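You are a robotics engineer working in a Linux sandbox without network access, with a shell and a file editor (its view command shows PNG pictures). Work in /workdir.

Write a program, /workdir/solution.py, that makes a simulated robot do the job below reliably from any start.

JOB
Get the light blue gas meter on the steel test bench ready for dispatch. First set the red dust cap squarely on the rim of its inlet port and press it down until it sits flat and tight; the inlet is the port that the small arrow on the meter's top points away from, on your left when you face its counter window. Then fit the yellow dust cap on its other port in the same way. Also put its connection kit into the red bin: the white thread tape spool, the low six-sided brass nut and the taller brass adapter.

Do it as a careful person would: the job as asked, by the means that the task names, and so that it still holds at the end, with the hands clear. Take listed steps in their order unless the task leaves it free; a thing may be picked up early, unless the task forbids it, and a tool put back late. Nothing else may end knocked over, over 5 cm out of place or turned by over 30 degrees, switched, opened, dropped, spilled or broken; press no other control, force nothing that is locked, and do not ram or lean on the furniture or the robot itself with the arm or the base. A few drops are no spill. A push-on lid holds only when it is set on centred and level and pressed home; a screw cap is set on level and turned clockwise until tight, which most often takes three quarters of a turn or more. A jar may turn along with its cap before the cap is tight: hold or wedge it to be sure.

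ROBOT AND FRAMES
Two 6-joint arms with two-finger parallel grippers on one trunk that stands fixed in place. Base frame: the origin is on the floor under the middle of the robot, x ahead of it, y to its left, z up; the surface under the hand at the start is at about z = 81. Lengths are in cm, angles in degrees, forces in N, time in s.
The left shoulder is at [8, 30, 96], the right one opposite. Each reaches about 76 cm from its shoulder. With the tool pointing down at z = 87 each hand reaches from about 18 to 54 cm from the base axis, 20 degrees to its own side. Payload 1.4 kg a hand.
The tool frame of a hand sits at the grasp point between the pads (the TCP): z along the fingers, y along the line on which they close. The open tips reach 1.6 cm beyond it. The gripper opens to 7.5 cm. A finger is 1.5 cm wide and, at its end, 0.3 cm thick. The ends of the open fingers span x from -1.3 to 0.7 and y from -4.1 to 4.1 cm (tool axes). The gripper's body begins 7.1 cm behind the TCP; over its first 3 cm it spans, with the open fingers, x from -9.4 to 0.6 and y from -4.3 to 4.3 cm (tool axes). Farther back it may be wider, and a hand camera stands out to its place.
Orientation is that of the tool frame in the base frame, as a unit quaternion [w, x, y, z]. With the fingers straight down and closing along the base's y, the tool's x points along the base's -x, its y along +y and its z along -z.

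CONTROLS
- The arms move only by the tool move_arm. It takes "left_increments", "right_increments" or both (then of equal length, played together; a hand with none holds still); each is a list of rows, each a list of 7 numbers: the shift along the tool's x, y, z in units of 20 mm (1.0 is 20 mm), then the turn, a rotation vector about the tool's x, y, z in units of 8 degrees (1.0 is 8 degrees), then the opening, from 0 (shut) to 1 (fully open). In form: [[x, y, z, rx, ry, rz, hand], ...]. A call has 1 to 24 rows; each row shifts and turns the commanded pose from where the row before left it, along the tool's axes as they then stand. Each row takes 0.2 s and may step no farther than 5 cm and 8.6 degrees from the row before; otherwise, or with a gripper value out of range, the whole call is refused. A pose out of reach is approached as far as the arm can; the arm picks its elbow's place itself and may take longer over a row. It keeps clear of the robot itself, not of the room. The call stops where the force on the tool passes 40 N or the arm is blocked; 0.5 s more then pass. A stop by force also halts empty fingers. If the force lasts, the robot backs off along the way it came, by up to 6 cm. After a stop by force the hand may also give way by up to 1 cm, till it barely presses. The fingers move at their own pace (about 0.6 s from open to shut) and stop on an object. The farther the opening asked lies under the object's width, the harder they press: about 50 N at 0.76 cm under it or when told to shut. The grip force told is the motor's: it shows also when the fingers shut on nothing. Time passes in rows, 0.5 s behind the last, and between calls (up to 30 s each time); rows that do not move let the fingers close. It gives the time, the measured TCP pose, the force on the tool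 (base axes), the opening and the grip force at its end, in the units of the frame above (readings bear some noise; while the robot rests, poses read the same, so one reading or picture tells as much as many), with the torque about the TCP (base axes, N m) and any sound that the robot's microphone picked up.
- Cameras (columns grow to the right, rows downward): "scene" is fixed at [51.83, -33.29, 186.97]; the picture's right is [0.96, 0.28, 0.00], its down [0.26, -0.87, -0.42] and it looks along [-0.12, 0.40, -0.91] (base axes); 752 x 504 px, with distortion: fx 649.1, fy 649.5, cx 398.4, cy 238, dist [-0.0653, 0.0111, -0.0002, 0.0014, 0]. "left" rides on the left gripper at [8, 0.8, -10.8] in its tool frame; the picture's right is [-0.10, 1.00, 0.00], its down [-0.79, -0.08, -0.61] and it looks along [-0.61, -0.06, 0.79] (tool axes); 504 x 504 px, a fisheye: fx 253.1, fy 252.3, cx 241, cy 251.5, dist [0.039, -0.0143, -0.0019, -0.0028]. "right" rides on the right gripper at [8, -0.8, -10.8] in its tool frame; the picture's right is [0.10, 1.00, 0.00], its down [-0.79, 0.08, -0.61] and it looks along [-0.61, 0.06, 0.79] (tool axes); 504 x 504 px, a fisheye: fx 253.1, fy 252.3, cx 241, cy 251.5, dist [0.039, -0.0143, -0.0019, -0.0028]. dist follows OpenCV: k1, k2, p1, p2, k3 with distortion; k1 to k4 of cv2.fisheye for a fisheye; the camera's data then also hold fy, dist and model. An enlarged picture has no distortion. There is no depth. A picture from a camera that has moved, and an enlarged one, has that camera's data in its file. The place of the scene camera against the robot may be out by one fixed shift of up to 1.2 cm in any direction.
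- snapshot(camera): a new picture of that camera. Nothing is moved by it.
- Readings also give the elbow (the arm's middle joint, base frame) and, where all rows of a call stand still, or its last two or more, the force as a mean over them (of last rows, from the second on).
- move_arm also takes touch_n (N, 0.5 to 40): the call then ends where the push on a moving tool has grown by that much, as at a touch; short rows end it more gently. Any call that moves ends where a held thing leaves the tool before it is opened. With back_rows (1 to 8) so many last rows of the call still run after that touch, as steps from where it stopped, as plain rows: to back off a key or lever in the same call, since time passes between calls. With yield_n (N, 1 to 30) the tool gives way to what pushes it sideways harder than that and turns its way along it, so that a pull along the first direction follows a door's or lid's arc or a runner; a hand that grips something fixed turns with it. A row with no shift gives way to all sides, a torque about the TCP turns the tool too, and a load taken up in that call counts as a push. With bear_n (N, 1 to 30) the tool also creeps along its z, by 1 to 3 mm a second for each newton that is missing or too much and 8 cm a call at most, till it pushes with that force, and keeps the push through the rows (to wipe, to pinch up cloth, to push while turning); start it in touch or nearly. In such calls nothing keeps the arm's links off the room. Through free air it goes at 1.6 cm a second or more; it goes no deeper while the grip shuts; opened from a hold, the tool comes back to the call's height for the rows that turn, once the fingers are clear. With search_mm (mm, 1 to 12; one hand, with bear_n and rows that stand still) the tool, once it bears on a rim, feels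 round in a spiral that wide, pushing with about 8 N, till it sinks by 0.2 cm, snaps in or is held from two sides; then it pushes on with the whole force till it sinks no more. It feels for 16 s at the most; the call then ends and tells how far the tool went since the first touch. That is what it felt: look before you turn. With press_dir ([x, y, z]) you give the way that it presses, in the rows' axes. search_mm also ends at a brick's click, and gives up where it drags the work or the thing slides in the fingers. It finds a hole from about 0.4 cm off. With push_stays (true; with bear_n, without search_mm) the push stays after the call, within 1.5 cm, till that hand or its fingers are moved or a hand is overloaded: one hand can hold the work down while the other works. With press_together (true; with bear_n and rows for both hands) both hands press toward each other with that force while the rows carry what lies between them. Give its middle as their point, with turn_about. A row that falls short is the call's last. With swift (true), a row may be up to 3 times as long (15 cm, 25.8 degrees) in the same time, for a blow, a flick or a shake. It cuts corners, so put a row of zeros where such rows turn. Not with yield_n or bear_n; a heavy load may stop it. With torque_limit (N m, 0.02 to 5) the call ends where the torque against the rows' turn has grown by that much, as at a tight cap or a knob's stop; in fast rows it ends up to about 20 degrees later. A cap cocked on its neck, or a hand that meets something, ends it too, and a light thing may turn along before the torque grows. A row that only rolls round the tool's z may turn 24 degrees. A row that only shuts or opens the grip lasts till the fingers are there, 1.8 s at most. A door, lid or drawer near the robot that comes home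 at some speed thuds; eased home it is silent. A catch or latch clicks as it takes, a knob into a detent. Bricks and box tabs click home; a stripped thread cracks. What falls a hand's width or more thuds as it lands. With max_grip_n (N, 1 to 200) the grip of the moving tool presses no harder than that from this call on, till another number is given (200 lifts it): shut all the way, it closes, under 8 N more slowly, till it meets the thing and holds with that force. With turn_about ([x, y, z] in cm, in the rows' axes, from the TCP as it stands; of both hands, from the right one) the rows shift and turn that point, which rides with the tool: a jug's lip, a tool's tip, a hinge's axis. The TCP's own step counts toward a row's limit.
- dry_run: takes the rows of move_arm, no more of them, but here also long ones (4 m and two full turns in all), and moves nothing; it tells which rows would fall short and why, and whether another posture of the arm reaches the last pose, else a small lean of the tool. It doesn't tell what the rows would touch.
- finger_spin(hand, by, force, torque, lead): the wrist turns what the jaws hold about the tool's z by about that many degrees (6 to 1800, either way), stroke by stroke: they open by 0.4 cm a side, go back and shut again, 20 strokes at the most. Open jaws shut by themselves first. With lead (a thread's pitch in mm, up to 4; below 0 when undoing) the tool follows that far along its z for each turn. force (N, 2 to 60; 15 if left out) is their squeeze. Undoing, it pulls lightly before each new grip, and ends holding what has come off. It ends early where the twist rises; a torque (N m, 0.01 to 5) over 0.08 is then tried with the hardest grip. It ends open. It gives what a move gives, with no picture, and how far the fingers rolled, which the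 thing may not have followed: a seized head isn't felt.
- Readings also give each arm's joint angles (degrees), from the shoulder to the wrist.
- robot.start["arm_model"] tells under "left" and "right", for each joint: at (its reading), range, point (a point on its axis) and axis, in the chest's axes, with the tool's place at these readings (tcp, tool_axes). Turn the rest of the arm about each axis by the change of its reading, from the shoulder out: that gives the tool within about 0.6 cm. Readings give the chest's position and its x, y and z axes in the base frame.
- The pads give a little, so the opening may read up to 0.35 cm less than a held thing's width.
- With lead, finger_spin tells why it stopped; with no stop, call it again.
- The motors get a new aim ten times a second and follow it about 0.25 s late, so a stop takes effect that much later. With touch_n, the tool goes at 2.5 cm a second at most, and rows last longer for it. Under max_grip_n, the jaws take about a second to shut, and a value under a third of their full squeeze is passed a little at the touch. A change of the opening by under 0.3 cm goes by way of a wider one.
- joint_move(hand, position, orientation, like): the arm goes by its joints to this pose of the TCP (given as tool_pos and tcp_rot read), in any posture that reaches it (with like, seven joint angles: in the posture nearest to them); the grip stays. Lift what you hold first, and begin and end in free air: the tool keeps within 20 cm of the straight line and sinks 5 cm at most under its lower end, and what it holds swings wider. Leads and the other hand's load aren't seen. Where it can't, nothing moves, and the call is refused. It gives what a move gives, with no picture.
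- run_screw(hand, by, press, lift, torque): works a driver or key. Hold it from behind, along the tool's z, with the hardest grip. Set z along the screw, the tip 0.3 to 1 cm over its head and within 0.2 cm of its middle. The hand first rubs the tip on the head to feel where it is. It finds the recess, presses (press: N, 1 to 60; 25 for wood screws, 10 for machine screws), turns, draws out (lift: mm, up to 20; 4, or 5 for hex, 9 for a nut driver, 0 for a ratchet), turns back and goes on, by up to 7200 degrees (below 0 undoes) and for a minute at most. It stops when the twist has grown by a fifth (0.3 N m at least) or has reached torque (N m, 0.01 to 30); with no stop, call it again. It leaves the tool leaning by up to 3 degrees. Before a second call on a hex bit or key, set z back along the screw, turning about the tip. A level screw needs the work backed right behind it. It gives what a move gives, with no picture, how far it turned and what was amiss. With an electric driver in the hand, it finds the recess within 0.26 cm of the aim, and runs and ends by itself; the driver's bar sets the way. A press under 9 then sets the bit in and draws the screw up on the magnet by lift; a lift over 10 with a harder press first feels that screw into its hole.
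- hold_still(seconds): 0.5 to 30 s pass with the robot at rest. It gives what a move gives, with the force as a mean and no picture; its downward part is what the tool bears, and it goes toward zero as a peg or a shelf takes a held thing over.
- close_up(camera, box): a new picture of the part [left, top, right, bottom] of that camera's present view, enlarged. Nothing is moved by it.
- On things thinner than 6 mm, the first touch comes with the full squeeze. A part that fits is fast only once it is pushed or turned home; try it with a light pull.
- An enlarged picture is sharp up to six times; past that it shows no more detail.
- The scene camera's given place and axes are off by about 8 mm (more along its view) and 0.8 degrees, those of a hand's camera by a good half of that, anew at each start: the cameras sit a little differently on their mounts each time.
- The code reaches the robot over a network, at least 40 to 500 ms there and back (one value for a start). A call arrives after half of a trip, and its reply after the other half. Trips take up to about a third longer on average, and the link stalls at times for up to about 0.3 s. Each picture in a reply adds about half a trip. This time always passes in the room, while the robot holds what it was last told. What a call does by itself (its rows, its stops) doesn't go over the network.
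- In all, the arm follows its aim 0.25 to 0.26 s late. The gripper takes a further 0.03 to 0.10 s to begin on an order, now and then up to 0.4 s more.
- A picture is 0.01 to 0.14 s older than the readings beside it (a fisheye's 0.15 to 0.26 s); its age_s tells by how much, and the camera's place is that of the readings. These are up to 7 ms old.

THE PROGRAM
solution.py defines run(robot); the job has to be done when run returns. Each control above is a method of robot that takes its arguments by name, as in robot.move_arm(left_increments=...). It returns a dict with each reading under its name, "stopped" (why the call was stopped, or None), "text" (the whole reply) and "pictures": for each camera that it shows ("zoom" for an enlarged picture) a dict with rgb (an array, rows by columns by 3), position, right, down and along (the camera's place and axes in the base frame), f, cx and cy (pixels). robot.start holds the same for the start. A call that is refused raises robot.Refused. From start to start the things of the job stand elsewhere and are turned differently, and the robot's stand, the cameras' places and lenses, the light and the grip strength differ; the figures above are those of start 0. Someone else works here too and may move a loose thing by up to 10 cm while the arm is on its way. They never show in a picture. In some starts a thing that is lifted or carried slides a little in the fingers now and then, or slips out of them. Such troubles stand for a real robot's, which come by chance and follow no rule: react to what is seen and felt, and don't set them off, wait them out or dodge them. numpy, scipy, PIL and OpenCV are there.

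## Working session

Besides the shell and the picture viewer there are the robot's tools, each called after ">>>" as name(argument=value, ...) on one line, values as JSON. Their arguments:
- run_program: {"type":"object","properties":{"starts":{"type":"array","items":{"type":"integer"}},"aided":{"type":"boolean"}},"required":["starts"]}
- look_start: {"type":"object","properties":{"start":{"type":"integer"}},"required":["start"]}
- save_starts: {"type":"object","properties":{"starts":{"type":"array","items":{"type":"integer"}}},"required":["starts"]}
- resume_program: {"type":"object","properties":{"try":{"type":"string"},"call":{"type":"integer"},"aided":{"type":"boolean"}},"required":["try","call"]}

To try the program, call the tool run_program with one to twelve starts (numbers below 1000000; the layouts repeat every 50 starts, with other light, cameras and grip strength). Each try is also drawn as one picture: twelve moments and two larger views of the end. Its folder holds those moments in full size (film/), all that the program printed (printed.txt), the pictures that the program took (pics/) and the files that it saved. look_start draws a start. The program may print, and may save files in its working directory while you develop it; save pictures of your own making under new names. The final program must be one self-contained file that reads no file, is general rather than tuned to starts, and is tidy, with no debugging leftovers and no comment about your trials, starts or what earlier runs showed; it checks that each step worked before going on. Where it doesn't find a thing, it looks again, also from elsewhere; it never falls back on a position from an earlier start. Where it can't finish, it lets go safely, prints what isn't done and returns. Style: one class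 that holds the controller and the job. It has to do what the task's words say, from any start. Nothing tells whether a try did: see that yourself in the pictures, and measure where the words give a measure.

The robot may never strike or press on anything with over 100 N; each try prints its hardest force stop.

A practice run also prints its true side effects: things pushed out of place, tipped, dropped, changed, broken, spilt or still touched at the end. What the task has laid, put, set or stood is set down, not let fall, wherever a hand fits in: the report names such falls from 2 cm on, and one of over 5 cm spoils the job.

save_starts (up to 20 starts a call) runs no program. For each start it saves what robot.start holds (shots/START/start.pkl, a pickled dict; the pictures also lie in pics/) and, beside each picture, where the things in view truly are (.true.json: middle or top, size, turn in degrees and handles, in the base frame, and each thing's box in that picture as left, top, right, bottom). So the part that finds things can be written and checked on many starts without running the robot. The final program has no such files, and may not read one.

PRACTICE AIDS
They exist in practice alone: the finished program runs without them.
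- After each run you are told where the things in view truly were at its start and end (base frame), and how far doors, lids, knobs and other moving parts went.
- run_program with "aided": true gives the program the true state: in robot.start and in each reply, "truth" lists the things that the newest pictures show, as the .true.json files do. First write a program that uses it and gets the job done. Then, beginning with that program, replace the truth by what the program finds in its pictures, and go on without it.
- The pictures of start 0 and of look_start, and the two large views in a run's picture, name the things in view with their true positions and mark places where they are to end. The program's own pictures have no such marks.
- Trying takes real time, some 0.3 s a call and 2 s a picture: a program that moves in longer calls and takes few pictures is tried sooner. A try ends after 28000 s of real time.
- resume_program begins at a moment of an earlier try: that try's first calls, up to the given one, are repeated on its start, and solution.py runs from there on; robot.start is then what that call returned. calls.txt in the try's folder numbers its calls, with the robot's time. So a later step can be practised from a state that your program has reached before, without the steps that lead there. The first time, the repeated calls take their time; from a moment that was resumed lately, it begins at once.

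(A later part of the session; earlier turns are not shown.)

```bash
cd /workdir; cat src/g_job.py
```

```text
# ---------------------------------------------------------------- the job

class Job:
    """Moves the arms, keeps track of the things and does the job. A step that fails raises RuntimeError."""

    def __init__(self, robot):
        self.robot = robot
        self.reading = robot.start
        self.snapped = False
        self.aim = {hand: self.joints(hand) for hand in SIDE}  # the joint angles last commanded
        self.slack = {hand: np.zeros(6) for hand in SIDE}  # the part of the command that friction has taken up
        self.sag = {hand: np.zeros(6) for hand in SIDE}  # by how much more the joints trail it in free air
        self.opening = dict.fromkeys(SIDE, FULL_OPENING)
        self.held = dict.fromkeys(SIDE)
        self.skew = {hand: np.eye(3) for hand in SIDE}  # the true tool axes in those that the motors tell
        self.doubt = {hand: 3.5 ** 2 * np.eye(3) for hand in SIDE}  # the covariance of the skew
        self.levelled = {hand: self.pose(hand)[1] for hand in SIDE}  # the tool axes at which it was last learnt
        self.mount = {hand: np.zeros(3) for hand in SIDE}
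        self.lenses = {camera: make_view(picture) for camera, picture in robot.start['pictures'].items()}
        self.gains = {camera: white_balance(lens.rgb) for camera, lens in self.lenses.items()}
        self.shapes = dict(SHAPES)
        self.things = {}
        self.upset = set()  # things that may not stand the right way up
        self.evidence = {}  # how sure it is which way round the meter and the bin stand
        self.capped = []
        self.stowed = {}  # where the things in the bin stand, in the bin's own frame
        self.bench = BENCH  # as the readings of the hand at work have it
        self.edge = None

    # ------------------------------------------------------------ moving

    def pose(self, hand):
        w, x, y, z = self.reading[hand + '_tcp_rot']
        return np.array(self.reading[hand + '_tool_pos']), Rotation.from_quat([x, y, z, w]).as_matrix()

    def joints(self, hand):
        return inverse(hand, *self.pose(hand))

    def play(self, hand, path):
        """Command the tool through the poses of these joint angles."""
        path = np.array(path)
        while len(path):
            piece = np.vstack([self.aim[hand], path[:24]])
            for step in np.diff(piece, axis=0):
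                self.slack[hand] = np.clip(self.slack[hand] + step, -FRICTION, FRICTION)
            positions, frames = forward(hand, piece)[:2]
            shifts = np.einsum('nji,nj->ni', frames[:-1], np.diff(positions, axis=0)) / 2
            turns = to_vector(np.swapaxes(frames[:-1], 1, 2) @ frames[1:]) / 8
            rows = np.c_[shifts, turns, np.full(len(shifts), self.opening[hand] / FULL_OPENING)]
            self.reading = self.robot.move_arm(**{hand + '_increments': rows.tolist()})
            sounds = [line for line in self.reading['text'].splitlines() if line.startswith('heard')]
            self.snapped |= any('snap' in sound for sound in sounds)
            stopped, held = self.reading['stopped'] or '', self.held[hand]
            self.aim[hand] = self.joints(hand) if stopped else path[len(rows) - 1]
            if held and ('left the tool' in stopped or self.reading[hand + '_opening'] < held.width - 1.0):
                self.held[hand] = None
                raise RuntimeError(f'the {held.name} slipped out of the fingers')
            if stopped and 'left the tool' not in stopped:
                raise RuntimeError(stopped)
            path = path[length(path - self.aim[hand]).argmin():] if stopped else path[len(rows):]

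    def set_fingers(self, hand, opening):
        self.opening[hand] = min(opening, FULL_OPENING)
        self.play(hand, [self.aim[hand]] * 4)

    def spheres(self, hand, opening):
        """The hand as it truly stands, in the tool frame that the motors tell."""
        spheres = hand_spheres(hand, opening)
        spheres[:, :3] = spheres[:, :3] @ self.skew[hand].T
        return spheres

    def solids(self, without=()):
        """What is known to stand in the room, the bench first. A bin that is left out keeps its walls."""
        edge = self.edge or 36
        back = max([edge + 27 if self.edge else 80] + [thing.origin[0] + 9 for thing in self.things.values()])
        solids = [solid((edge + 50, 0), (50, 150), 50, self.bench), solid((back + 20, 0), (20, 150), self.bench, 150),
                  solid((2, 0), (11, 38), 80, 95)]
        for name, thing in self.things.items():
            at, yaw, model, z = thing.origin, thing.yaw, self.shapes[name], thing.origin[2]
            if name == 'meter':
                solids += [solid(at, model.half, self.bench, z, yaw, 1.5), solid(at, (10.7, 7.7), z - 15, z - 12, yaw),
                           solid(self.place(name, [0, -9, 0]), (7, 2), z - 11, z - 2.2, yaw)]
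                solids += [solid(self.port(port), (2.2, 2.2), z, z + 3.9, corner=2.2)
                           for port in PORTS if port not in without]
            elif name not in without:
                solids.append(solid(at, model.half, z, z + model.height, yaw, 0 if name == 'bin' else model.half[0]))
            elif name == 'bin':
                solids += [solid(self.place(name, [x, y, 0]), half, z, z + top, yaw) for x, y, half, top in BIN_WALLS]
        return solids

    def travel(self, hand, position, frame):
        """Go to a pose by a way that keeps clear of everything known, and over the bench with a load."""
        spheres = self.spheres(hand, max(self.reading[hand + '_opening'], self.opening[hand]))
        held = self.held[hand]
        if held:
            spheres = np.vstack([spheres, load_spheres(held)])
        goal = inverse(hand, position, frame)
        if not reachable(goal, 0.3):
            raise RuntimeError('a pose is out of reach')
        for margin, least_x in ((3.5, self.edge + 2 if held and self.edge else 0), (3.5, 0), (1.5, 0)):
            route = plan_path(hand, self.joints(hand), goal, spheres, self.solids(), margin, least_x)
            if route is not None:
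                break
        else:
            raise RuntimeError('there is no free way')
        self.play(hand, np.vstack([joint_path([self.aim[hand], *route[1:]], 2.3), goal]))
        if np.any(np.abs(self.aim[hand] - self.joints(hand)) > FRICTION + MOST_LEAD / 2):
            self.aim[hand] = self.joints(hand) + self.slack[hand]
        self.sag[hand] = self.aim[hand] - self.slack[hand] - self.joints(hand)
        if length(self.pose(hand)[0] - position) > 3:
            raise RuntimeError('the arm did not arrive')

    def creep(self, hand, position, frame, tolerance=0.12, calls=6):
        """Go straight to a nearby pose and close in on it, taking up each joint's friction. Returns the miss."""
        if not reachable(inverse(hand, position, frame), 0.3):
            raise RuntimeError('a pose is out of reach')
        before, wanted, sag = None, None, self.sag[hand]
        for call in range(calls + 1):
            joints = self.joints(hand)
            here, axes, joint_axes, joint_points = forward(hand, joints)
            miss = np.r_[position - here, to_vector(frame @ axes.T)] * [1, 1, 0.5, 0.03, 0.03, 0.03]
            if call:
                sag = self.sag[hand] + np.clip(self.aim[hand] - self.slack[hand] - joints - self.sag[hand],
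                                               -MOST_LEAD, MOST_LEAD)
                self.sag[hand] = sag if length(position - here) < 0.25 else self.sag[hand]
            if call == calls or (length(miss[:3]) < tolerance and length(miss[3:]) < 0.04):
                return length(miss[:3])
            if call:
                shifts = np.radians(np.cross(joint_axes, here - joint_points))
                jacobian = np.c_[shifts * [1, 1, 0.5], joint_axes * 0.03].T
                change = np.linalg.solve(jacobian.T @ jacobian + 0.05 ** 2 * np.eye(6), jacobian.T @ miss)
                damping = np.where(change * self.slack[hand] < 0, 0.04 + 0.25 * FRICTION, 0.04)
                change = 0.85 * np.linalg.solve(jacobian.T @ jacobian + np.diag(damping ** 2), jacobian.T @ miss)
                stuck = (np.abs(joints - before) < 0.3 * np.abs(wanted)) & (change * wanted > 0)
                line = joint_path([joints, joints + change], 1.0)
            else:
                shares = np.linspace(0, 1, int(length(miss * [1, 1, 2, 6, 6, 6])) + 2)[1:, None]
                line = inverse(hand, here + shares * (position - here), to_matrix(shares * miss[3:] / 0.03) @ axes)
                change, stuck = line[-1] - joints, 0
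            slack = np.where(np.abs(change) > 0.03, np.sign(change) * FRICTION * (1 + 0.25 * stuck), self.slack[hand])
            before, wanted = joints, change
            self.play(hand, joint_path([self.aim[hand], *(line + sag + slack)], 2.3))

    def rise(self, hand, height):
        """Lift the tool as steeply as the arm can."""
        position, frame = self.pose(hand)
        for step in np.arange(height, 0, -1):
            higher = position + step * (UP + slant(hand, position, frame, step))
            if reachable(inverse(hand, higher, frame), 0.35):
                self.creep(hand, higher, frame, calls=1)
                return

    def is_parked(self, hand):
        return length(self.pose(hand)[0] - PARKED * [1, SIDE[hand], 1]) < 3

    def park(self, *hands):
        for hand in hands:
            if not self.is_parked(hand) and not self.held[hand]:
                self.travel(hand, PARKED * [1, SIDE[hand], 1], attitude(0, 45 * SIDE[hand]))

    # ------------------------------------------------------------ choosing poses

    def grips(self, hand, name):
        """For each of TILTS, at heading 0: the tool's axes, and the way from the TCP to a gripped thing's origin."""
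        frames = attitude(TILTS, 0)
        levers = frames @ PAD
        levers[:, 2] = (frames @ TIP_CORNER)[:, 2] - self.shapes[name].grip.height
        return frames @ self.skew[hand].T, levers

    def present_grip(self, hand, leans=(0,)):
        """The same for the thing in the hand, held upright or leaning toward the hand by these angles."""
        held = self.held[hand]
        across = unit(np.array([0, 1, 0]) - held.axis[1] * held.axis)
        swings = turn(1, -np.array(leans))
        frames = swings @ np.array([np.cross(across, held.axis), across, held.axis])
        dips = held.shape.half[0] * np.abs(swings[:, 2, 0]) + held.shape.height * np.maximum(-swings[:, 2, 2], 0)
        return frames, frames @ held.offset - np.outer(dips, UP)

    def rate(self, hand, grips, target, opening, without, rises, enough=2.0):
        """Score each grip at each of HEADINGS by the room that the hand has at these rises over the target."""
        swings = turn(2, HEADINGS)
        frames = swings @ grips[0][:, None]
        positions = target - np.einsum('hij,gj->ghi', swings, grips[1])
        steps = slant(hand, positions, frames, rises[-1])
        joints = [inverse(hand, positions + rise * UP + max(rise, 0) * steps, frames) for rise in rises]
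        at_target = joints[rises.index(0)]
        room = np.where(reachable(at_target, 0.7) & reachable(joints[-1], 0.6), enough, NO_GOOD)
        spheres = self.spheres(hand, opening)
        body = spheres[(spheres[:, 2] < -7.5) | (spheres[:, 0] < -4.5)]
        bench, *others = self.solids(without)
        others = [other for other in others if distance_to([other], target) < 35]
        for angles in joints:
            live = room > LEAST_ROOM
            room[live] = np.minimum.reduce([room[live], clearance(hand, angles[live], spheres, others),
                                            clearance(hand, angles[live], body, [bench])])
        strain = 0.004 * np.abs(at_target[..., 4] - 90) + 1.5 * ~reachable(at_target)
        score = np.where(room > LEAST_ROOM, room - strain, NO_GOOD)
        return SimpleNamespace(positions=positions, frames=frames, ways=UP + steps, score=score)

    def best(self, hand, rating, what, inertia=0.0):
        """The best pose of a rating and its way up. Inertia is the cost of each degree that the hand must turn."""
        turns = length(to_vector(self.pose(hand)[1].T @ rating.frames.reshape(-1, 3, 3))).reshape(rating.score.shape)
        index = np.unravel_index((rating.score - inertia * turns).argmax(), turns.shape)
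        if rating.score[index] < NO_GOOD / 2:
            raise RuntimeError(f'there is no room for the hand at the {what}')
        return rating.positions[index], rating.frames[index], rating.ways[index]

    def viewpoint(self, hand, name, attempt):
        """A pose from which the hand's camera sees a thing well; each attempt looks from another side."""
        target = self.things[name].origin + UP * self.shapes[name].height / 2
        radial = np.degrees(np.arctan2(target[1] - 30 * SIDE[hand], target[0] - 6))
        wanted_slope, wanted_range = {'meter': (28, 24), 'bin': (55, 28)}.get(name, (48, 23))
        slope, below, swing, distance = (grid.ravel() for grid in np.meshgrid(
            np.arange(20, 71, 7), (14, 22, 30, 38), np.arange(-50, 51, 10), np.arange(20, 45, 4)))
        frames = attitude(52 - slope + below, radial + swing) @ self.skew[hand].T
        eyes = target - distance[:, None] * (turn(2, radial + swing) @ turn(1, slope))[..., 0]
        positions = eyes - frames @ self.lenses[hand].eye
        joints = inverse(hand, positions, frames)
        cost = (np.abs(slope - wanted_slope) / 10 + np.abs(below - 22) / 12 + np.abs(distance - wanted_range) / 5
                + np.abs(swing - (0, 30, -30)[attempt % 3]) / 20 + 99 * ~reachable(joints, 0.8))
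        cost += 2 * np.maximum(0, 6 - clearance(hand, joints, self.spheres(hand, FULL_OPENING), self.solids()))
        if name not in ('meter', 'bin'):
            sight = np.linspace(eyes, target, 10)[:-1]
            cost += 3 * np.maximum(0, 2.5 - distance_to(self.solids((name, 'bin')), sight).min(0))
        if self.held[hand] and self.edge:
            cost += np.maximum(0, self.edge + 3 - positions[:, 0]) / 2
        return positions[cost.argmin()], frames[cost.argmin()]

    # ------------------------------------------------------------ the cameras

    def corrected(self, camera, view):
        """Put a hand camera's view where the camera truly is."""
        if camera in SIDE:
            lens = self.lenses[camera]
            frame = view.axes @ lens.axes.T
            view.pivot = view.eye - frame @ lens.eye
            frame = frame @ self.skew[camera]
            view.eye, view.axes = view.pivot + frame @ (lens.eye + self.mount[camera]), frame @ lens.axes
        return view

    def snapshot(self, camera):
        view = make_view(self.robot.snapshot(camera=camera)['pictures'][camera])
        view.rgb *= self.gains[camera]
        return self.corrected(camera, view)

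    def zoom(self, camera, whole, middle, radius):
        """An enlarged picture of the part of a camera's view that shows a ball round a point."""
        pixels = project(whole, middle + radius * np.vstack([whole.axes.T, -whole.axes.T]))
< truncated lines 250-547 >
...m: length(at[:2] - [x, y]) - self.shapes[item].half[0] - radius
                        for item, at in self.stowed.items()}
                tops = [self.stowed[item][2] + self.shapes[item].height for item, gap in gaps.items() if gap < 0.2]
                left_free = np.hypot(abs(x) + 1.5, y - 3.2) - 5.5 if name != KIT[-1] else 0
                merit = min(room, 0.8, *gaps.values()) - 0.8 + 0.7 * min(left_free, 0)
                if room > 0.2:
                    places.append(([x, y, max(tops)], -2.5) if tops else ([x, y, BIN_FLOOR], merit))
        if list(self.stowed) == ['tape']:
            places.append((self.stowed['tape'] + UP * self.shapes['tape'].height, -0.7))
        return [(self.place('bin', place) + UP * drop, merit + DROPS[drop])
                for place, merit in places for drop in drops if place[2] + drop < HIGHEST_RELEASE]

    def bench_places(self, near):
        """Free places along the bench's front edge, those near a point preferred."""
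        rows = self.edge + np.array([5, 9]) if self.edge else [near[0]]
        places = [np.array([x, y, self.bench]) for x in rows for y in np.arange(-48, 49, 4)]
        return [(place, -0.01 * length(place - near)) for place in places if distance_to(self.solids()[1:], place) > 5]

    def plan_put(self, hand, places, what, lean=0):
        """The best pose for setting the held thing down at one of the places, and its way up."""
        rating = self.rate_puts(hand, self.held[hand].name, self.present_grip(hand, lean + LEANS), places)
        rating.score -= 0.05 * np.abs(LEANS)[:, None]
        return self.best(hand, rating, what, 0.002)

    def put(self, hand, position, frame, way):
        """Lower the held thing along a way until it stands, let go and lift the hand."""
        held = self.held[hand]
        self.creep(hand, position + 9 * way, frame, 0.2, 3)
        self.creep(hand, position + 3 * way, frame, 0.2, 3)
        self.creep(hand, position - 0.3 * UP, frame, 0.15, 3)
        if self.pose(hand)[0][2] > position[2] + 1.2:
            raise RuntimeError(f'something is in the way of the {held.name}')
        self.let_go(hand, 0.9)
        self.creep(hand, position + 10 * way, frame, calls=1)

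    def let_go(self, hand, gap):
        """Stop pushing the held thing down, then open the fingers by a gap."""
        self.play(hand, [self.joints(hand)] * 2)
        held, self.held[hand] = self.held[hand], None
        position, frame = self.pose(hand)
        self.things[held.name] = SimpleNamespace(origin=position + frame @ held.offset, yaw=0.0)
        self.set_fingers(hand, self.reading[hand + '_opening'] + gap)

    def put_on_bench(self, hand, places, lean=0):
        position, frame, way = self.plan_put(hand, places, 'bench', lean)
        self.travel(hand, position + 9 * way, frame)
        self.put(hand, position, frame, way)

    # ------------------------------------------------------------ the caps

    def rate_port(self, hand, port, grips):
        """Rate the grips for holding a cap just over a port's rim, with some reach to spare."""
        rating = self.rate(hand, grips, self.port(port) + UP * (RIM + 0.5), 5.6, (port, *CAPS), (-0.5 - SKIRT, 0, 2, 4))
        rating.score -= 0.06 * np.maximum(50 - inverse(hand, rating.positions, rating.frames)[..., 2], 0)
        return rating

    def rests_on(self, cap, port):
        offset = self.things[cap].origin - self.port(port) - UP * (RIM - SKIRT)
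        return length(offset[:2]) < 0.9 and abs(offset[2]) < 0.7

    def fetch_cap(self, hand, cap, helper, wishes):
        """Take up a located cap with a tilt that the wishes allow; the helper first moves it if it lies badly."""

        def worth(origin):
            return np.minimum(self.rate_pick(hand, cap, origin).score.max(1), wishes).max()

        origin = self.things[cap].origin
        present = worth(origin)
        if present < min(0.5, wishes.max() - 0.3):
            places = [(place, merit + min(worth(place), 1.2)) for place, merit in self.bench_places(origin)]
            places = [(place, merit) for place, merit in places if merit > max(present, NO_GOOD / 2) + 0.2]
            if places:
                self.pick(helper, cap, self.rate_puts(helper, cap, self.grips(helper, cap), places).score.max(1))
                self.put_on_bench(helper, places)
                helper = None
        if helper != hand:
            self.locate(cap, hand)
        self.pick(hand, cap, wishes)

    def locate_upright(self, cap):
        """Locate a cap; if it lies on its back or stands on its edge, tip it over until it is upright."""
        for _ in range(4):
            hand = self.locate(cap)
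            if self.edge is None:
                self.find_edge(hand, cap)
            if self.shapes[cap] is SHAPES[cap]:
                return hand
            on_back = self.shapes[cap].rotation[2, 2] < -0.5
            wishes = np.where(TILTS > 72, TILTS / 8 - 8.6, NO_GOOD) if on_back else np.full(len(TILTS), 2.0)
            self.fetch_cap(hand, cap, hand, wishes)
            places = [(place + UP, merit) for place, merit in self.bench_places(self.held[hand].source)]
            self.put_on_bench(hand, places, -128 if on_back else -45)
            self.upset.add(cap)
        raise RuntimeError(f'the {cap} does not come upright')

    def measure_port(self, hand, port, reach):
        """Fit the port's thread in a close-up and shift the meter to match."""
        meter = self.things['meter']
        fit = self.examine('port', hand, self.port(port), meter.yaw, reach)
        if not fit:
            raise RuntimeError(f'the {port} is not where it was')
        self.level(hand, fit)
        meter.origin = meter.origin + fit.origin - self.port(port)

    def seat(self, hand, port):
        """Hook the held cap's near edge over the port's rim, level it so that it sinks on, and let go."""
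        self.locate('meter', hand)
        self.inspect_grip(hand)
        rating = self.rate_port(hand, port, self.present_grip(hand, (0, -3, 3)))
        rating.score[1:] -= 1.5
        position, frame, way = self.best(hand, rating, port)
        ahead = heading_of(frame)
        last_lean = -np.degrees(ahead @ frame @ self.held[hand].axis)
        swing = turn(2, np.degrees(np.arctan2(ahead[1], ahead[0])))
        lowest_look = np.clip(self.port(port)[2] + 1.8 - (position + frame @ self.lenses[hand].eye)[2], 1.0, 4.5)

        def over_rim(height, beyond=0.0, lean=last_lean):
            (grip,), (lever,) = self.present_grip(hand, [lean])
            target = self.port(port) + UP * (RIM + height) + (way - UP) * max(height - 1, 0) + ahead * beyond
            return target - swing @ lever, swing @ grip

        def has_room(lean):
            joints = inverse(hand, *over_rim(-0.8, 0, lean))
            room = clearance(hand, joints, self.spheres(hand, 4.3), self.solids((port, *CAPS)))
            return reachable(joints, 0.5) and room > LEAST_ROOM

        def depth():
            here, axes = self.pose(hand)
            return RIM - (here + axes @ self.held[hand].offset - self.port(port))[2]

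        self.travel(hand, *over_rim(max(lowest_look, 3.0)))
        self.measure_port(hand, port, 1.5)
        for beyond in (0, -0.15, 0.15, -0.3):
            self.creep(hand, *over_rim(lowest_look))
            self.inspect_grip(hand)
            self.measure_port(hand, port, 0.4)
            lean = next(filter(has_room, (8, 6, 4, 2)), last_lean)
            self.creep(hand, *over_rim(0.3, beyond - 0.7, lean), 0.08, 5)
            for pose in ((-0.9, beyond - 0.7, lean), (-1.0, beyond + 0.3, lean), (-0.8, beyond + 0.15)):
                self.creep(hand, *over_rim(*pose), 0.1, 2)
            if depth() > 0.4:
                here, axes = self.pose(hand)
                self.creep(hand, here - UP * (SKIRT + 0.1 - depth()), axes, 0.1, 3)
                self.inspect_grip(hand, needed=False)
            if depth() > 0.8:
                self.let_go(hand, 1.4)
                self.rise(hand, 5)
                return
            self.creep(hand, *over_rim(0.6), calls=2)
        raise RuntimeError(f'the cap does not slip over the {port}')

    def press(self, hand, cap, port):
        """Press the middle of the seated cap with the shut fingertips until it snaps home."""
        frames = attitude(TILTS, 0)
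        grips = frames @ self.skew[hand].T, frames @ TIP_CORNER

        def on_top():
            rating = self.rate(hand, grips, self.things[cap].origin + UP * SHAPES[cap].height, 0.8, (port, cap), (0, 4))
            rating.score -= 0.1 * np.maximum(TILTS - 74, 0)[:, None]
            return self.best(hand, rating, cap, 0.01)

        for force in (18, 24, 30):
            position, frame, way = on_top()
            self.opening[hand] = 0.8
            self.travel(hand, position + 4 * way, frame)
            if not self.confirm(cap, hand, 1.0) or not self.rests_on(cap, port):
                raise RuntimeError(f'the {cap} does not sit squarely on the {port}')
            position, frame, way = on_top()
            self.creep(hand, position + 0.4 * UP, frame, 0.08)
            self.creep(hand, position - 0.3 * UP, frame, calls=2)
            here, axes, joint_axes, joint_points = forward(hand, self.joints(hand))
            arms = np.cross(here + axes @ TIP_CORNER - joint_points, -UP) / 100
            stroke = np.degrees(np.sum(arms * joint_axes, 1) * force / STIFFNESS)
            shares = np.r_[np.linspace(0.1, 1, 10), 1, 1, 1, np.linspace(0.9, 0, 10)]
            self.play(hand, self.aim[hand] + shares[:, None] * stroke)
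            self.rise(hand, 4)
            if self.snapped:
                return
        raise RuntimeError(f'the {cap} does not snap home')

    def choose_hand(self, cap, port):
        """The hand for a port, the right one if it has room enough, and how well each of TILTS suits it there."""
        wishes, too_flat = {}, 0.04 * np.maximum(TILTS - 68, 0)
        for hand in ('right', 'left'):
            self.locate('meter', hand)
            wishes[hand] = self.rate_port(hand, port, self.grips(hand, cap)).score.max(1) - too_flat
            if wishes[hand].max() > 0.6:
                break
        hand = max(wishes, key=lambda hand: wishes[hand].max() - 0.5 * (hand == 'left'))
        if wishes[hand].max() < NO_GOOD / 2:
            raise RuntimeError(f'neither hand has room at the {port}')
        return hand, wishes[hand]

    def fit_cap(self, cap, port):
        hand, wishes = self.choose_hand(cap, port)
        helper = self.locate_upright(cap)
        if self.rests_on(cap, port):
            hand = helper
        else:
            self.snapped = False
            self.fetch_cap(hand, cap, helper, wishes)
            self.seat(hand, port)
        self.press(hand, cap, port)
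        del self.things[cap]
        self.capped.append(port)
        self.shapes['meter'] = meter_shape(self.capped)

    # ------------------------------------------------------------ the kit

    def note_stowed(self, name):
        """Note where a thing stands in the bin; False if it is not in there."""
        box = self.things['bin']
        offset = (self.things[name].origin - box.origin) @ turn(2, box.yaw)
        self.stowed.pop(name, None)
        if np.all(np.abs(offset) < [5.2, 7.2, 5]):
            self.stowed[name] = offset
        return name in self.stowed

    def check_stowed(self, hand, name):
        """Look for a thing that was let go in the bin. Where the walls hide it, it must not show anywhere else."""
        self.locate('bin', hand)
        if not self.confirm(name, hand):
            self.park(hand)
            if not self.examine(name, 'scene', self.things[name].origin, None, 3.0):
                self.survey(name)
        if not self.note_stowed(name):
            raise RuntimeError(f'the {name} is not in the bin')

    def stow(self, name):
        self.locate('bin', 'left')
        if name not in self.things:
            self.survey(name)
        if name in self.things and self.note_stowed(name):
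            return
        hand = self.locate(name)
        if self.note_stowed(name):
            return
        places = self.bin_places(name, 1.5, (0, 1.4, 2.8))
        self.pick(hand, name, self.rate_puts(hand, name, self.grips(hand, name), places).score.max(1))
        self.locate('bin', hand)
        for look in range(4):
            position, frame, way = self.plan_put(hand, self.bin_places(name, 0.75, DROPS), 'bin')
            if look == 3 or (look and length(self.pose(hand)[0] - position - 10 * way) < 3):
                break
            self.travel(hand, position + 10 * way, frame)
            if not self.confirm('bin', hand):
                raise RuntimeError('the bin is no longer where it was')
        self.put(hand, position, frame, way)
        self.note_stowed(name)
        self.check_stowed(hand, name)

    # ------------------------------------------------------------ the whole job

    def get_clear(self, hand):
        """Get a hand empty and away from the things, setting down what it holds."""
        if self.held[hand]:
            self.rise(hand, 6)
            self.put_on_bench(hand, self.bench_places(self.held[hand].source))
        elif not self.is_parked(hand):
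            self.set_fingers(hand, self.reading[hand + '_opening'] + 1.5)
            self.rise(hand, 6)

    def succeeds(self, what, step, *arguments):
        try:
            step(*arguments)
        except (RuntimeError, self.robot.Refused) as trouble:
            print(f'{what}: {trouble}')
            return False
        return True

    def attempt(self, what, step, *arguments, times=ATTEMPTS):
        """Try a step until it works, getting the hands clear after each failure."""
        for _ in range(times):
            if self.succeeds(what, step, *arguments):
                return True
            if what in UPSET_SHAPES:
                self.upset.add(what)
            for hand in SIDE:
                for _ in range(3):
                    if self.succeeds(f'{hand} hand', self.get_clear, hand):
                        break
        return False

    def prepare(self):
        for hand in SIDE:
            self.calibrate(hand)
        self.survey('meter', 'bin', *CAPS, *KIT)

    def run(self):
        undone = []
        self.attempt('looking round', self.prepare)
        for cap, port in CAPS.items():
            if undone or not self.attempt(cap, self.fit_cap, cap, port):
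                undone.append(f'the {cap} is not on the {port}')
        self.attempt('meter', self.locate, 'meter', 'left', times=1)
        for name in KIT:
            if not self.attempt(name, self.stow, name):
                undone.append(f'the {name} is not in the bin')
        if not self.attempt('parking', self.park, *SIDE):
            undone.append('the hands are not parked')
        print('Not done: ' + '; '.join(undone) if undone else 'The meter is capped and its kit is in the bin.')


def run(robot):
    Job(robot).run()
```

```bash
cd /workdir; sed -n 245,552p src/g_job.py
```

```text
        return self.corrected(camera, view)

    def zoom(self, camera, whole, middle, radius):
        """An enlarged picture of the part of a camera's view that shows a ball round a point."""
        pixels = project(whole, middle + radius * np.vstack([whole.axes.T, -whole.axes.T]))
        box = np.clip([pixels.min(0), pixels.max(0)], 0, whole.rgb.shape[1::-1])
        view = make_view(self.robot.close_up(camera=camera, box=box.astype(int).ravel().tolist())['pictures']['zoom'])
        view.rgb *= self.gains[camera]
        return view

    def close_up(self, camera, middle, radius):
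        """A close-up of a place in the room; None if it is out of the camera's view."""
        whole = SimpleNamespace(**vars(self.lenses[camera]))
        if camera in SIDE:
            position, frame = self.pose(camera)
            whole.eye, whole.axes = position + frame @ whole.eye, frame @ whole.axes
        whole = self.corrected(camera, whole)
        if inside(whole, project(whole, middle)) and unit(middle - whole.eye) @ whole.axes[:, 2] > 0.6:
            return self.corrected(camera, self.zoom(camera, whole, middle, radius))
        return None

    def in_tool_frame(self, hand, view):
        position, frame = self.pose(hand)
        view.eye, view.axes = (view.eye - position) @ frame, frame.T @ view.axes
        return view

    def calibrate(self, hand):
        """Learn how a hand's camera sits from its own fingers, seen against changing backgrounds on the way to park."""
        self.play(hand, [self.aim[hand]])
        self.lenses[hand] = self.in_tool_frame(hand, make_view(self.robot.snapshot(camera=hand)['pictures'][hand]))
        brightest = 0
        for place, heading in ((CLEAR, 0), (CLEAR, 25), (PARKED, 45), (PARKED, 90), (PARKED, 10), (PARKED, 45)):
            goal = inverse(hand, place * [1, SIDE[hand], 1], attitude(0, heading * SIDE[hand]))
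            self.play(hand, joint_path([self.aim[hand], goal, goal], 2.3))
            view = self.in_tool_frame(hand, self.zoom(hand, self.lenses[hand], np.zeros(3), 6.5))
            view.rgb = brightest = np.maximum(brightest, view.rgb)
            shift = mount_error(view) if heading == 45 else None
            if shift is not None:
                self.mount[hand] = shift
                return
        print(f'the {hand} camera could not be checked against its fingers')

    def level(self, hand, fit):
        """Learn the hand's skew from how an upright thing seems to lean, and correct the fit by it."""
        view = fit.view
        frame = view.axes @ self.lenses[hand].axes.T
        lean = np.degrees(np.cross(fit.axes[:, 2], UP))[:2]
        noise = 0.6 ** 2 * np.eye(2) + (fit.axes @ fit.covariance[3:, 3:] @ fit.axes.T)[:2, :2]
        turned = length(to_vector(self.levelled[hand].T @ frame))
        doubt = self.doubt[hand] + np.hypot(0.7, 0.03 * turned) ** 2 * np.eye(3)
        gain = doubt @ frame[:2].T @ np.linalg.inv(frame[:2] @ doubt @ frame[:2].T + noise)
        self.skew[hand] = self.skew[hand] @ to_matrix(gain @ lean)
        self.doubt[hand], self.levelled[hand] = doubt - gain @ frame[:2] @ doubt, frame
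        correction = to_matrix(frame @ gain @ lean)
        fit.origin, view.eye = view.pivot + (np.array([fit.origin, view.eye]) - view.pivot) @ correction.T
        fit.axes, view.axes = correction @ fit.axes, correction @ view.axes

    # ------------------------------------------------------------ finding things

    def place(self, name, offset):
        """A point given in a thing's own frame."""
        thing = self.things[name]
        return thing.origin + turn(2, thing.yaw) @ offset

    def port(self, port):
        """The middle of a port's foot on the meter's top."""
        return self.place('meter', [PORTS[port], 0, 0])

    def match(self, view, model, origin, yaw, reach):
        """The best fit of a shape near a place; any yaw is tried if none is given."""
        if not model.period:
            yaws = [yaw or 0]
        else:
            yaws = np.arange(0, model.period, 7.5) if yaw is None else yaw + np.arange(-10, 11, 5)
        by_hand = hasattr(view, 'pivot')
        spread = min(reach / length(origin - view.eye), 0.2)
        ranges = 1 + spread * np.linspace(-1, 1, 2 * int(spread / 0.035) + 3) if by_hand else [1]
        poses = [(view.eye + (origin - view.eye) * r, turn(2, y)) for r in ranges for y in yaws]
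        lean = 4 if by_hand else 0.5
        fit = best_fit(view, model, poses, reach, lean)
        if model is self.shapes['meter']:
            fits = [both_ports(view, fit, lean)]
            for roll in (-4, 4) if by_hand else ():
                if 0.3 < max(fit.support for fit in fits) < 0.65:
                    leaning = [(at, to_matrix(unit(at - view.eye) * roll) @ axes) for at, axes in poses]
                    fits.append(both_ports(view, best_fit(view, model, leaning, reach, lean), lean))
            return max(fits, key=lambda fit: fit.support)
        if by_hand and 0.33 < fit.support < 0.65:
            return max(fit, best_fit(view, model, *rolled(view, fit), lean), key=lambda fit: fit.support)
        return fit

    def support_in_sight(self, name, view, fit):
        """A fit's support without the parts of the outline that the meter and the bin's walls hide."""
        if name in ('meter', 'port', 'bin'):
            return fit.support
        rays = fit.points + unit(view.eye - fit.points) * np.arange(0.6, 40, 0.3)[:, None, None]
        clear = distance_to(self.solids((*CAPS, *KIT, *PORTS, 'bin'))[1:], rays).min(0) > 0
        return fit.hits[clear].mean() if clear.mean() > 0.25 else 0

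    def is_credible(self, name, view, fit):
        """Whether a fit shows the thing itself, rather than something else that has some of its edges."""
        if fit.shown < 0.6 or fit.axes[2, 2] < 0.97 or fit.tint < fit.shape.tint:
            return False
        if max(fit.support, self.support_in_sight(name, view, fit) - 0.05) < fit.shape.support:
            return False
        if name not in LOOKALIKES or fit.support >= 0.65:
            return True
        rivals = [self.shapes[rival] for rival in LOOKALIKES if rival != name]
        return all(self.match(view, rival, fit.origin, None, 1.5).support < fit.support for rival in rivals)

    def examine(self, name, camera, origin, yaw, reach):
        """Fit a thing's shape to a close-up of a place. Returns the fit, or None if the thing is not there."""
        model = self.shapes[name]
        radius = length([*model.half, model.height / 2]) + 0.6 * reach
        view = self.close_up(camera, origin + UP * model.height / 2, radius)
        if view is None:
            return None
        models = [SHAPES[name], *UPSET_SHAPES[name]] if name in self.upset else [model]
        fits = (self.match(view, model, origin, yaw, reach) for model in models)
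        fits = [fit for fit in fits if self.is_credible(name, view, fit)]
        if not fits:
            return None
        fit = max(fits, key=lambda fit: np.sum(fit.hits - 0.45))
        if camera == 'scene':
            ray = fit.origin - view.eye
            fit.origin = view.eye + ray * (origin[2] - view.eye[2]) / ray[2]
        fit.view, fit.rise = view, fit.origin[2] - origin[2]
        return fit if abs(fit.rise) < 3.5 else None

    def record(self, name, camera, fit):
        """Take a fit as the thing's place; False if it would cast doubt on the way in which the meter stands."""
        if camera in SIDE and name != 'bin' and abs(fit.shape.rotation[2, 2]) > 0.5:
            self.level(camera, fit)
        yaw = np.degrees(np.arctan2(fit.axes[1, 0], fit.axes[0, 0]))
        if name in ('meter', 'bin'):
            evidence = (arrow_match if name == 'meter' else lip_match)(fit.view, fit.origin, yaw)
            evidence *= 0 if name == 'meter' and arrow_hidden(fit) else 0.3 if self.held.get(camera) else 1
            if name in self.things and abs(wrap(yaw - self.things[name].yaw, 180)) < 45:
                evidence += self.evidence[name] * np.sign(90 - abs(wrap(yaw - self.things[name].yaw)))
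            if name == 'meter' and abs(evidence) < LEAST_EVIDENCE <= self.evidence.get(name, 0):
                return False
            self.evidence[name] = min(abs(evidence), 0.45)
            yaw += 0 if evidence > 0 else 180
        self.things[name], self.shapes[name] = SimpleNamespace(origin=fit.origin, yaw=yaw), fit.shape
        if name == 'bin':
            for item, offset in self.stowed.items():
                self.things[item].origin = self.place('bin', offset)
        foot = fit.origin[2] - METER_HEIGHT * (name == 'meter')
        if abs(foot - self.bench) < 4 and name not in self.stowed:
            for other, thing in self.things.items():
                if other != name and not (name == 'bin' and other in self.stowed):
                    thing.origin = thing.origin + UP * (foot - self.bench)
            self.bench = foot
        return True

    def confirm(self, name, camera, reach=2.0):
        """Measure a thing anew where it was last seen; False if it is not there."""
        thing = self.things[name]
        yaw_known = self.shapes[name].period > 60 and name not in self.upset
        fit = self.examine(name, camera, thing.origin, thing.yaw if yaw_known else None, reach)
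        return bool(fit) and self.record(name, camera, fit)

    def scan(self, name, camera, view):
        """Search a whole picture for a thing: on the bench, and for what may have fallen, on the meter too."""
        model = self.shapes[name]
        places = spots(view, model, self.bench + METER_HEIGHT * (name == 'meter'), 5)
        if name == 'meter' and camera in SIDE and places:  # its sides make it seem nearer than it is
            places[1:1] = [places[0] + step * unit((places[0] - view.eye) * [1, 1, 0]) for step in (8, 16)]
        if name in self.things:
            places.sort(key=lambda place: length(place - self.things[name].origin))
        if name in CAPS and 'meter' in self.things:
            top = self.things['meter'].origin
            places += [place for place in spots(view, model, top[2], 5) if length(place - top) < 13]
        fits = []
        for place in places:
            fit = self.examine(name, camera, place, None, 1.5 + 0.5 * model.half[1])
            if fit and fit.support > fit.shape.support + 0.07:
                fits.append(fit)
                if fit.support > fit.shape.support + 0.17:
                    break
        return bool(fits) and self.record(name, camera, max(fits, key=lambda fit: fit.support))

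    def survey(self, *names):
        """Look for things with the scene camera and, failing that, along the bench with the hands' cameras."""
        self.park(*SIDE)
        view = self.snapshot('scene')
        missing = [name for name in names if not self.scan(name, 'scene', view)]
        for hand in sorted(SIDE, reverse=any(name in CAPS for name in missing)):
            for position, tilt, heading in LOOKOUTS:
                if missing and not any(self.held.values()):
                    self.travel(hand, np.array(position) * [1, SIDE[hand], 1], attitude(tilt, heading * SIDE[hand]))
                    view = self.snapshot(hand)
                    missing = [name for name in missing if not self.scan(name, hand, view)]
            self.park(hand)

    def locate(self, name, wanted_hand=None):
        """Measure a thing and its neighbours from close by, searching if need be. Returns the hand used."""
        for attempt in range(3):
            if attempt == 1 or name not in self.things:
                self.survey(name)
            if name not in self.things:
                break
            hand = wanted_hand or ('left' if self.things[name].origin[1] > -3 else 'right')
            self.park(*(other for other in SIDE if other != hand))
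            self.travel(hand, *self.viewpoint(hand, name, attempt))
            if name not in ('meter', 'bin'):
                for other in self.things.keys() - {name, 'bin', *self.stowed}:
                    if length(self.things[other].origin - self.things[name].origin) < 16:
                        self.confirm(other, hand, 4.0)
            found = self.confirm(name, hand, 4.0) or self.scan(name, hand, self.snapshot(hand))
            if found and (name != 'meter' or self.evidence[name] >= LEAST_EVIDENCE):
                return hand
        raise RuntimeError(f'the {name} cannot be made out')

    def find_edge(self, hand, name):
        """Measure the bench's front edge from beside a thing that has just been located."""
        for attempt in range(1, 4):
            self.edge = front_edge(self.snapshot(hand), self.things[name].origin)
            if self.edge:
                return
            self.travel(hand, *self.viewpoint(hand, name, attempt))

    def inspect_grip(self, hand, needed=True):
        """See how the held cap sits between the fingers."""
        held = self.held[hand]
        position, frame = self.pose(hand)
        origin = position + frame @ held.offset
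        upright = frame @ self.present_grip(hand)[0][0].T
        view = self.close_up(hand, origin + upright[:, 2] * 0.8, 3.6)
        poses = [(view.eye + (origin - view.eye) * r, upright @ turn(1, pivot))
                 for r in (0.94, 0.97, 1, 1.03, 1.06) for pivot in (0, -6, 6, -14, 14, -25, 25, -40, 40)]
        fit = best_fit(view, held.shape, poses, 1.2, lean=5)
        if fit.support > 0.4:
            told = view.axes @ self.lenses[hand].axes.T @ self.skew[hand].T
            held.offset, held.axis = (fit.origin - view.pivot) @ told, fit.axes[:, 2] @ told
        elif needed:
            raise RuntimeError(f'the {held.name} does not sit properly in the fingers')

    # ------------------------------------------------------------ picking and putting

    def rate_pick(self, hand, name, origin):
        grip = self.shapes[name].grip
        under = [port for port in PORTS if 'meter' in self.things and length(self.port(port) - origin) < 4.5]
        rating = self.rate(hand, self.grips(hand, name), origin, grip.width + 2.6, (name, *under), (0, 2.5, 5, 10))
        if grip.period:
            rating.score -= 0.04 * np.abs(wrap(HEADINGS - self.things[name].yaw, grip.period))
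        return rating

    def pick(self, hand, name, wishes):
        """Take up a thing that has just been located, with the tilt that suits both it and the wishes' scores."""
        model, tilt = self.shapes[name], None
        self.upset.discard(name)
        for look in range(4):
            origin = self.things[name].origin
            rating = self.rate_pick(hand, name, origin)
            rooms = rating.score.max(1)
            if tilt is None or rooms[tilt] < 0:
                tilt = (np.minimum(rooms, wishes) + 0.2 * (rooms + wishes) - 0.004 * TILTS).argmax()
            rating.score[np.arange(len(TILTS)) != tilt] = NO_GOOD
            position, frame, way = self.best(hand, rating, name, 0.01 * (look > 0))
            looking = frame @ turn(1, max(TILTS[tilt] - MOST_LOOKING_TILT, 0))
            hover = position + way * np.clip(3.6 + origin[2] - (position + looking @ self.lenses[hand].eye)[2], 6, 10)
            here, axes = self.pose(hand)
            if look == 3 or (look and length(here - hover) < 1.5 and length(to_vector(looking.T @ axes)) < 3):
                break
            self.opening[hand] = min(model.grip.width + 2.6, FULL_OPENING)
            self.travel(hand, hover, looking)
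            if not self.confirm(name, hand, 3.0):
                raise RuntimeError(f'the {name} is no longer where it was')
        self.creep(hand, position + 3 * way, frame, 0.2)
        if self.creep(hand, position, frame) > 0.45:
            raise RuntimeError(f'the hand does not get to the {name}')
        self.set_fingers(hand, 0)
        width = self.reading[hand + '_opening']
        if not 0.8 < width < 2 * model.half[0] + 0.3:
            raise RuntimeError(f'the fingers missed the {name}')
        position, frame = self.pose(hand)
        del self.things[name]
        self.held[hand] = SimpleNamespace(name=name, shape=model, width=width, axis=frame[2], source=origin,
                                          offset=(origin - position) @ frame * [1, 0, 1])
        self.rise(hand, 6)

    def rate_puts(self, hand, name, grips, places):
        """Rate the grips for setting a thing down at each of the (origin, merit) places."""
        if not places:
            raise RuntimeError(f'there is no free place for the {name}')
        model, walls, ratings = self.shapes[name], self.solids(('bin', name))[1:], []
        for origin, merit in places:
            beneath = [item for item in self.stowed
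                       if self.things[item].origin[2] + self.shapes[item].height < origin[2] + 0.2]
            rating = self.rate(hand, grips, origin, model.grip.width + 0.8, ('bin', name, *beneath), (0, 2, 5, 10), 1.1)
            passing = origin + rating.ways * max(self.bench + 8 - origin[2], 4)
            rating.score += np.where(distance_to(walls, passing) > model.half[0] + 0.3, merit, NO_GOOD)
            ratings.append(vars(rating))
        return SimpleNamespace(**{key: np.concatenate([rating[key] for rating in ratings], 1) for key in ratings[0]})

    def bin_places(self, name, step, drops):
        """Where a thing can go in the bin: best on the floor, else squarely on the spool, else on what is there."""
        radius, places = self.shapes[name].half[0], []
        for x in np.arange(-3, 3.1, step):
            for y in np.arange(-4.5, 4.6, step):
                room = min(5.2 - abs(x), y + 7.1, 6.5 - y) - radius
                gaps = {item: length(at[:2] - [x, y]) - self.shapes[item].half[0] - radius
                        for item, at in self.stowed.items()}
                tops = [self.stowed[item][2] + self.shapes[item].height for item, gap in gaps.items() if gap < 0.2]
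                left_free = np.hypot(abs(x) + 1.5, y - 3.2) - 5.5 if name != KIT[-1] else 0
                merit = min(room, 0.8, *gaps.values()) - 0.8 + 0.7 * min(left_free, 0)
                if room > 0.2:
```

```bash
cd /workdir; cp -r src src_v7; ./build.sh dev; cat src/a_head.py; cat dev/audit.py
```

```text
1630 solution.py
"""Cap both ports of the light blue gas meter and put its connection kit into the red bin.

Lengths are in cm, angles in degrees and forces in N, in the base frame unless said otherwise.
"""
from collections import namedtuple
from types import SimpleNamespace

import cv2
import numpy as np
from scipy.ndimage import map_coordinates
from scipy.optimize import least_squares
from scipy.spatial.transform import Rotation

UP = np.array([0.0, 0.0, 1.0])
SIDE = {'left': 1.0, 'right': -1.0}
PLAN_CELL = 0.2  # cm per pixel of a plan view
ATTEMPTS = 5

CAPS = {'red cap': 'inlet', 'yellow cap': 'outlet'}
KIT = ('tape', 'nut', 'adapter')
LOOKALIKES = ('yellow cap', 'nut', 'adapter')
BENCH = 81.0
METER_HEIGHT = 24.57  # from the bench to the feet of the ports
PORTS = {'inlet': -6.5, 'outlet': 6.5}  # along the meter's arrow
RIM = 3.43  # over a port's foot
SKIRT = 1.2  # how far a cap sinks over the rim
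BIN_FLOOR = 0.4
BIN_WALLS = (  # x, y, half size and height, in the bin's own frame
    (-5.55, 0, (0.2, 7.9), 8), (5.55, 0, (0.2, 7.9), 8), (0, 7.75, (5.7, 0.2), 8), (0, 7.1, (5.5, 0.5), 7),
    (0, -7.6, (5.7, 0.3), 4.6), (-5.1, -7.75, (0.5, 0.2), 8), (5.1, -7.75, (0.5, 0.2), 8))
DROPS = {0: 0, 0.7: -0.3, 1.4: -0.55, 2.8: -1.5}  # heights for letting go where the hand is cramped, and their merit
HIGHEST_RELEASE = 4.4  # over the bin's foot
LEANS = np.array([-4, 0, 4, 8])  # by which a thing may be off upright as it is set down
LEAST_ROOM = -0.2
LEAST_EVIDENCE = 0.2  # for the way in which the meter's arrow points
NO_GOOD = -99.0

FULL_OPENING = 7.5
PARKED = np.array([23.0, 47, 99])  # these places are for the left hand; the right one's are mirrored
CLEAR = np.array([33.0, 36, 97])
LOOKOUTS = (((33, 32, 105), 20, 0), ((34, 12, 120), 45, -20), ((34, 46, 105), 20, 10))  # place, tilt, heading
TILTS = np.arange(10, 91, 2.5)
MOST_LOOKING_TILT = 75  # beyond it a hand's camera loses sight of the bench before it
HEADINGS = np.arange(-90, 91, 5)

Grip = namedtuple('Grip', 'width height period')  # height of the fingertips; period of the best headings


# ---------------------------------------------------------------- rotations

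def turn(axis, degrees):
    """Rotation about the x, y or z axis (0, 1, 2); an array of angles gives a stack."""
    angle = np.radians(degrees)
    i, j = (axis + 1) % 3, (axis + 2) % 3
    matrix = np.zeros(np.shape(angle) + (3, 3))
    matrix[..., axis, axis] = 1
    matrix[..., i, i] = matrix[..., j, j] = np.cos(angle)
    matrix[..., j, i], matrix[..., i, j] = np.sin(angle), -np.sin(angle)
    return matrix


def to_vector(matrix):
    return Rotation.from_matrix(matrix).as_rotvec(degrees=True)


def to_matrix(vector):
    return Rotation.from_rotvec(vector, degrees=True).as_matrix()


def attitude(tilt, heading):
    """Tool axes with the fingers raised by tilt from straight down toward heading, closing level."""
    return turn(2, heading) @ turn(1, 180 - tilt)


def heading_of(frames):
    """The level direction in which a tilted tool points."""
    return unit(np.cross(frames[..., 1], UP))


def length(vectors):
    return np.linalg.norm(vectors, axis=-1)


def unit(vectors):
    return vectors / (length(vectors)[..., None] + 1e-9)


def wrap(degrees, period=360):
    return (degrees + period / 2) % period - period / 2

import sys,glob,pickle,re,numpy as np
np.set_printoptions(suppress=True,precision=1,linewidth=200)
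for d in sorted(glob.glob(f'/workdir/runs/{sys.argv[1]}_start*')):
    L=pickle.load(open(d+'/log.pkl','rb')); T=open(d+'/log.txt').read().splitlines()
    call={int(m[2]):int(m[1]) for l in T for m in [re.match(r'\[(\d+) \d+\]\s+fit#(\d+)',l)] if m}
    last={}; moves=[]; caps={}
    for i,e in enumerate(L):
        for t in e['truth']:
            if 'foot_top_z' not in t: continue
            c=np.array(t['centre'])
            if t['name'] in('gas meter','flat-cell bin') and c[2]<100:
                p=last.get(t['name'])
                if p is not None and np.linalg.norm(c-p[0])>0.25: moves.append(f"{t['name'][-5:]} {c-p[0]} calls {p[1]}-{call.get(i)}")
                last[t['name']]=(c,call.get(i),t['yaw'])
            if t['name']=='dust cap' and c[2]>100:
                m=last['gas meter']; a=np.radians(m[2]); o=(c-m[0])[:2]@np.array([[np.cos(a),-np.sin(a)],[np.sin(a),np.cos(a)]])
                if abs(abs(o[0])-6.5)<0.4 and c[2]<108.8: caps['in' if o[0]<0 else 'out']=(c[2],t['tilt'],caps.get('in' if o[0]<0 else 'out',(0,0,call.get(i)))[2])
    txt='\n'.join(T)
    seats=[len(re.findall('fit#\d+ port',s.split('== press')[0]))-1 for s in txt.split('== seat')[1:]]
    press=[len(re.findall('\] travel',s.split('==')[0])) for s in txt.split('== press')[1:]]
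    tilts=re.findall(r'== seat (\w)',txt),[re.findall(r'tilt (\d+)',s.split('seated')[0])[-1] for s in txt.split('== seat')[1:]]
    print(d.split('start')[1],'caps',caps,'snaps',txt.count('heard: snap'),'seat looks',seats,'press',press,tilts,'surveys',txt.count('== survey'),moves,set(re.findall('heard: (.*)',txt))-{'snap'} or '')
```

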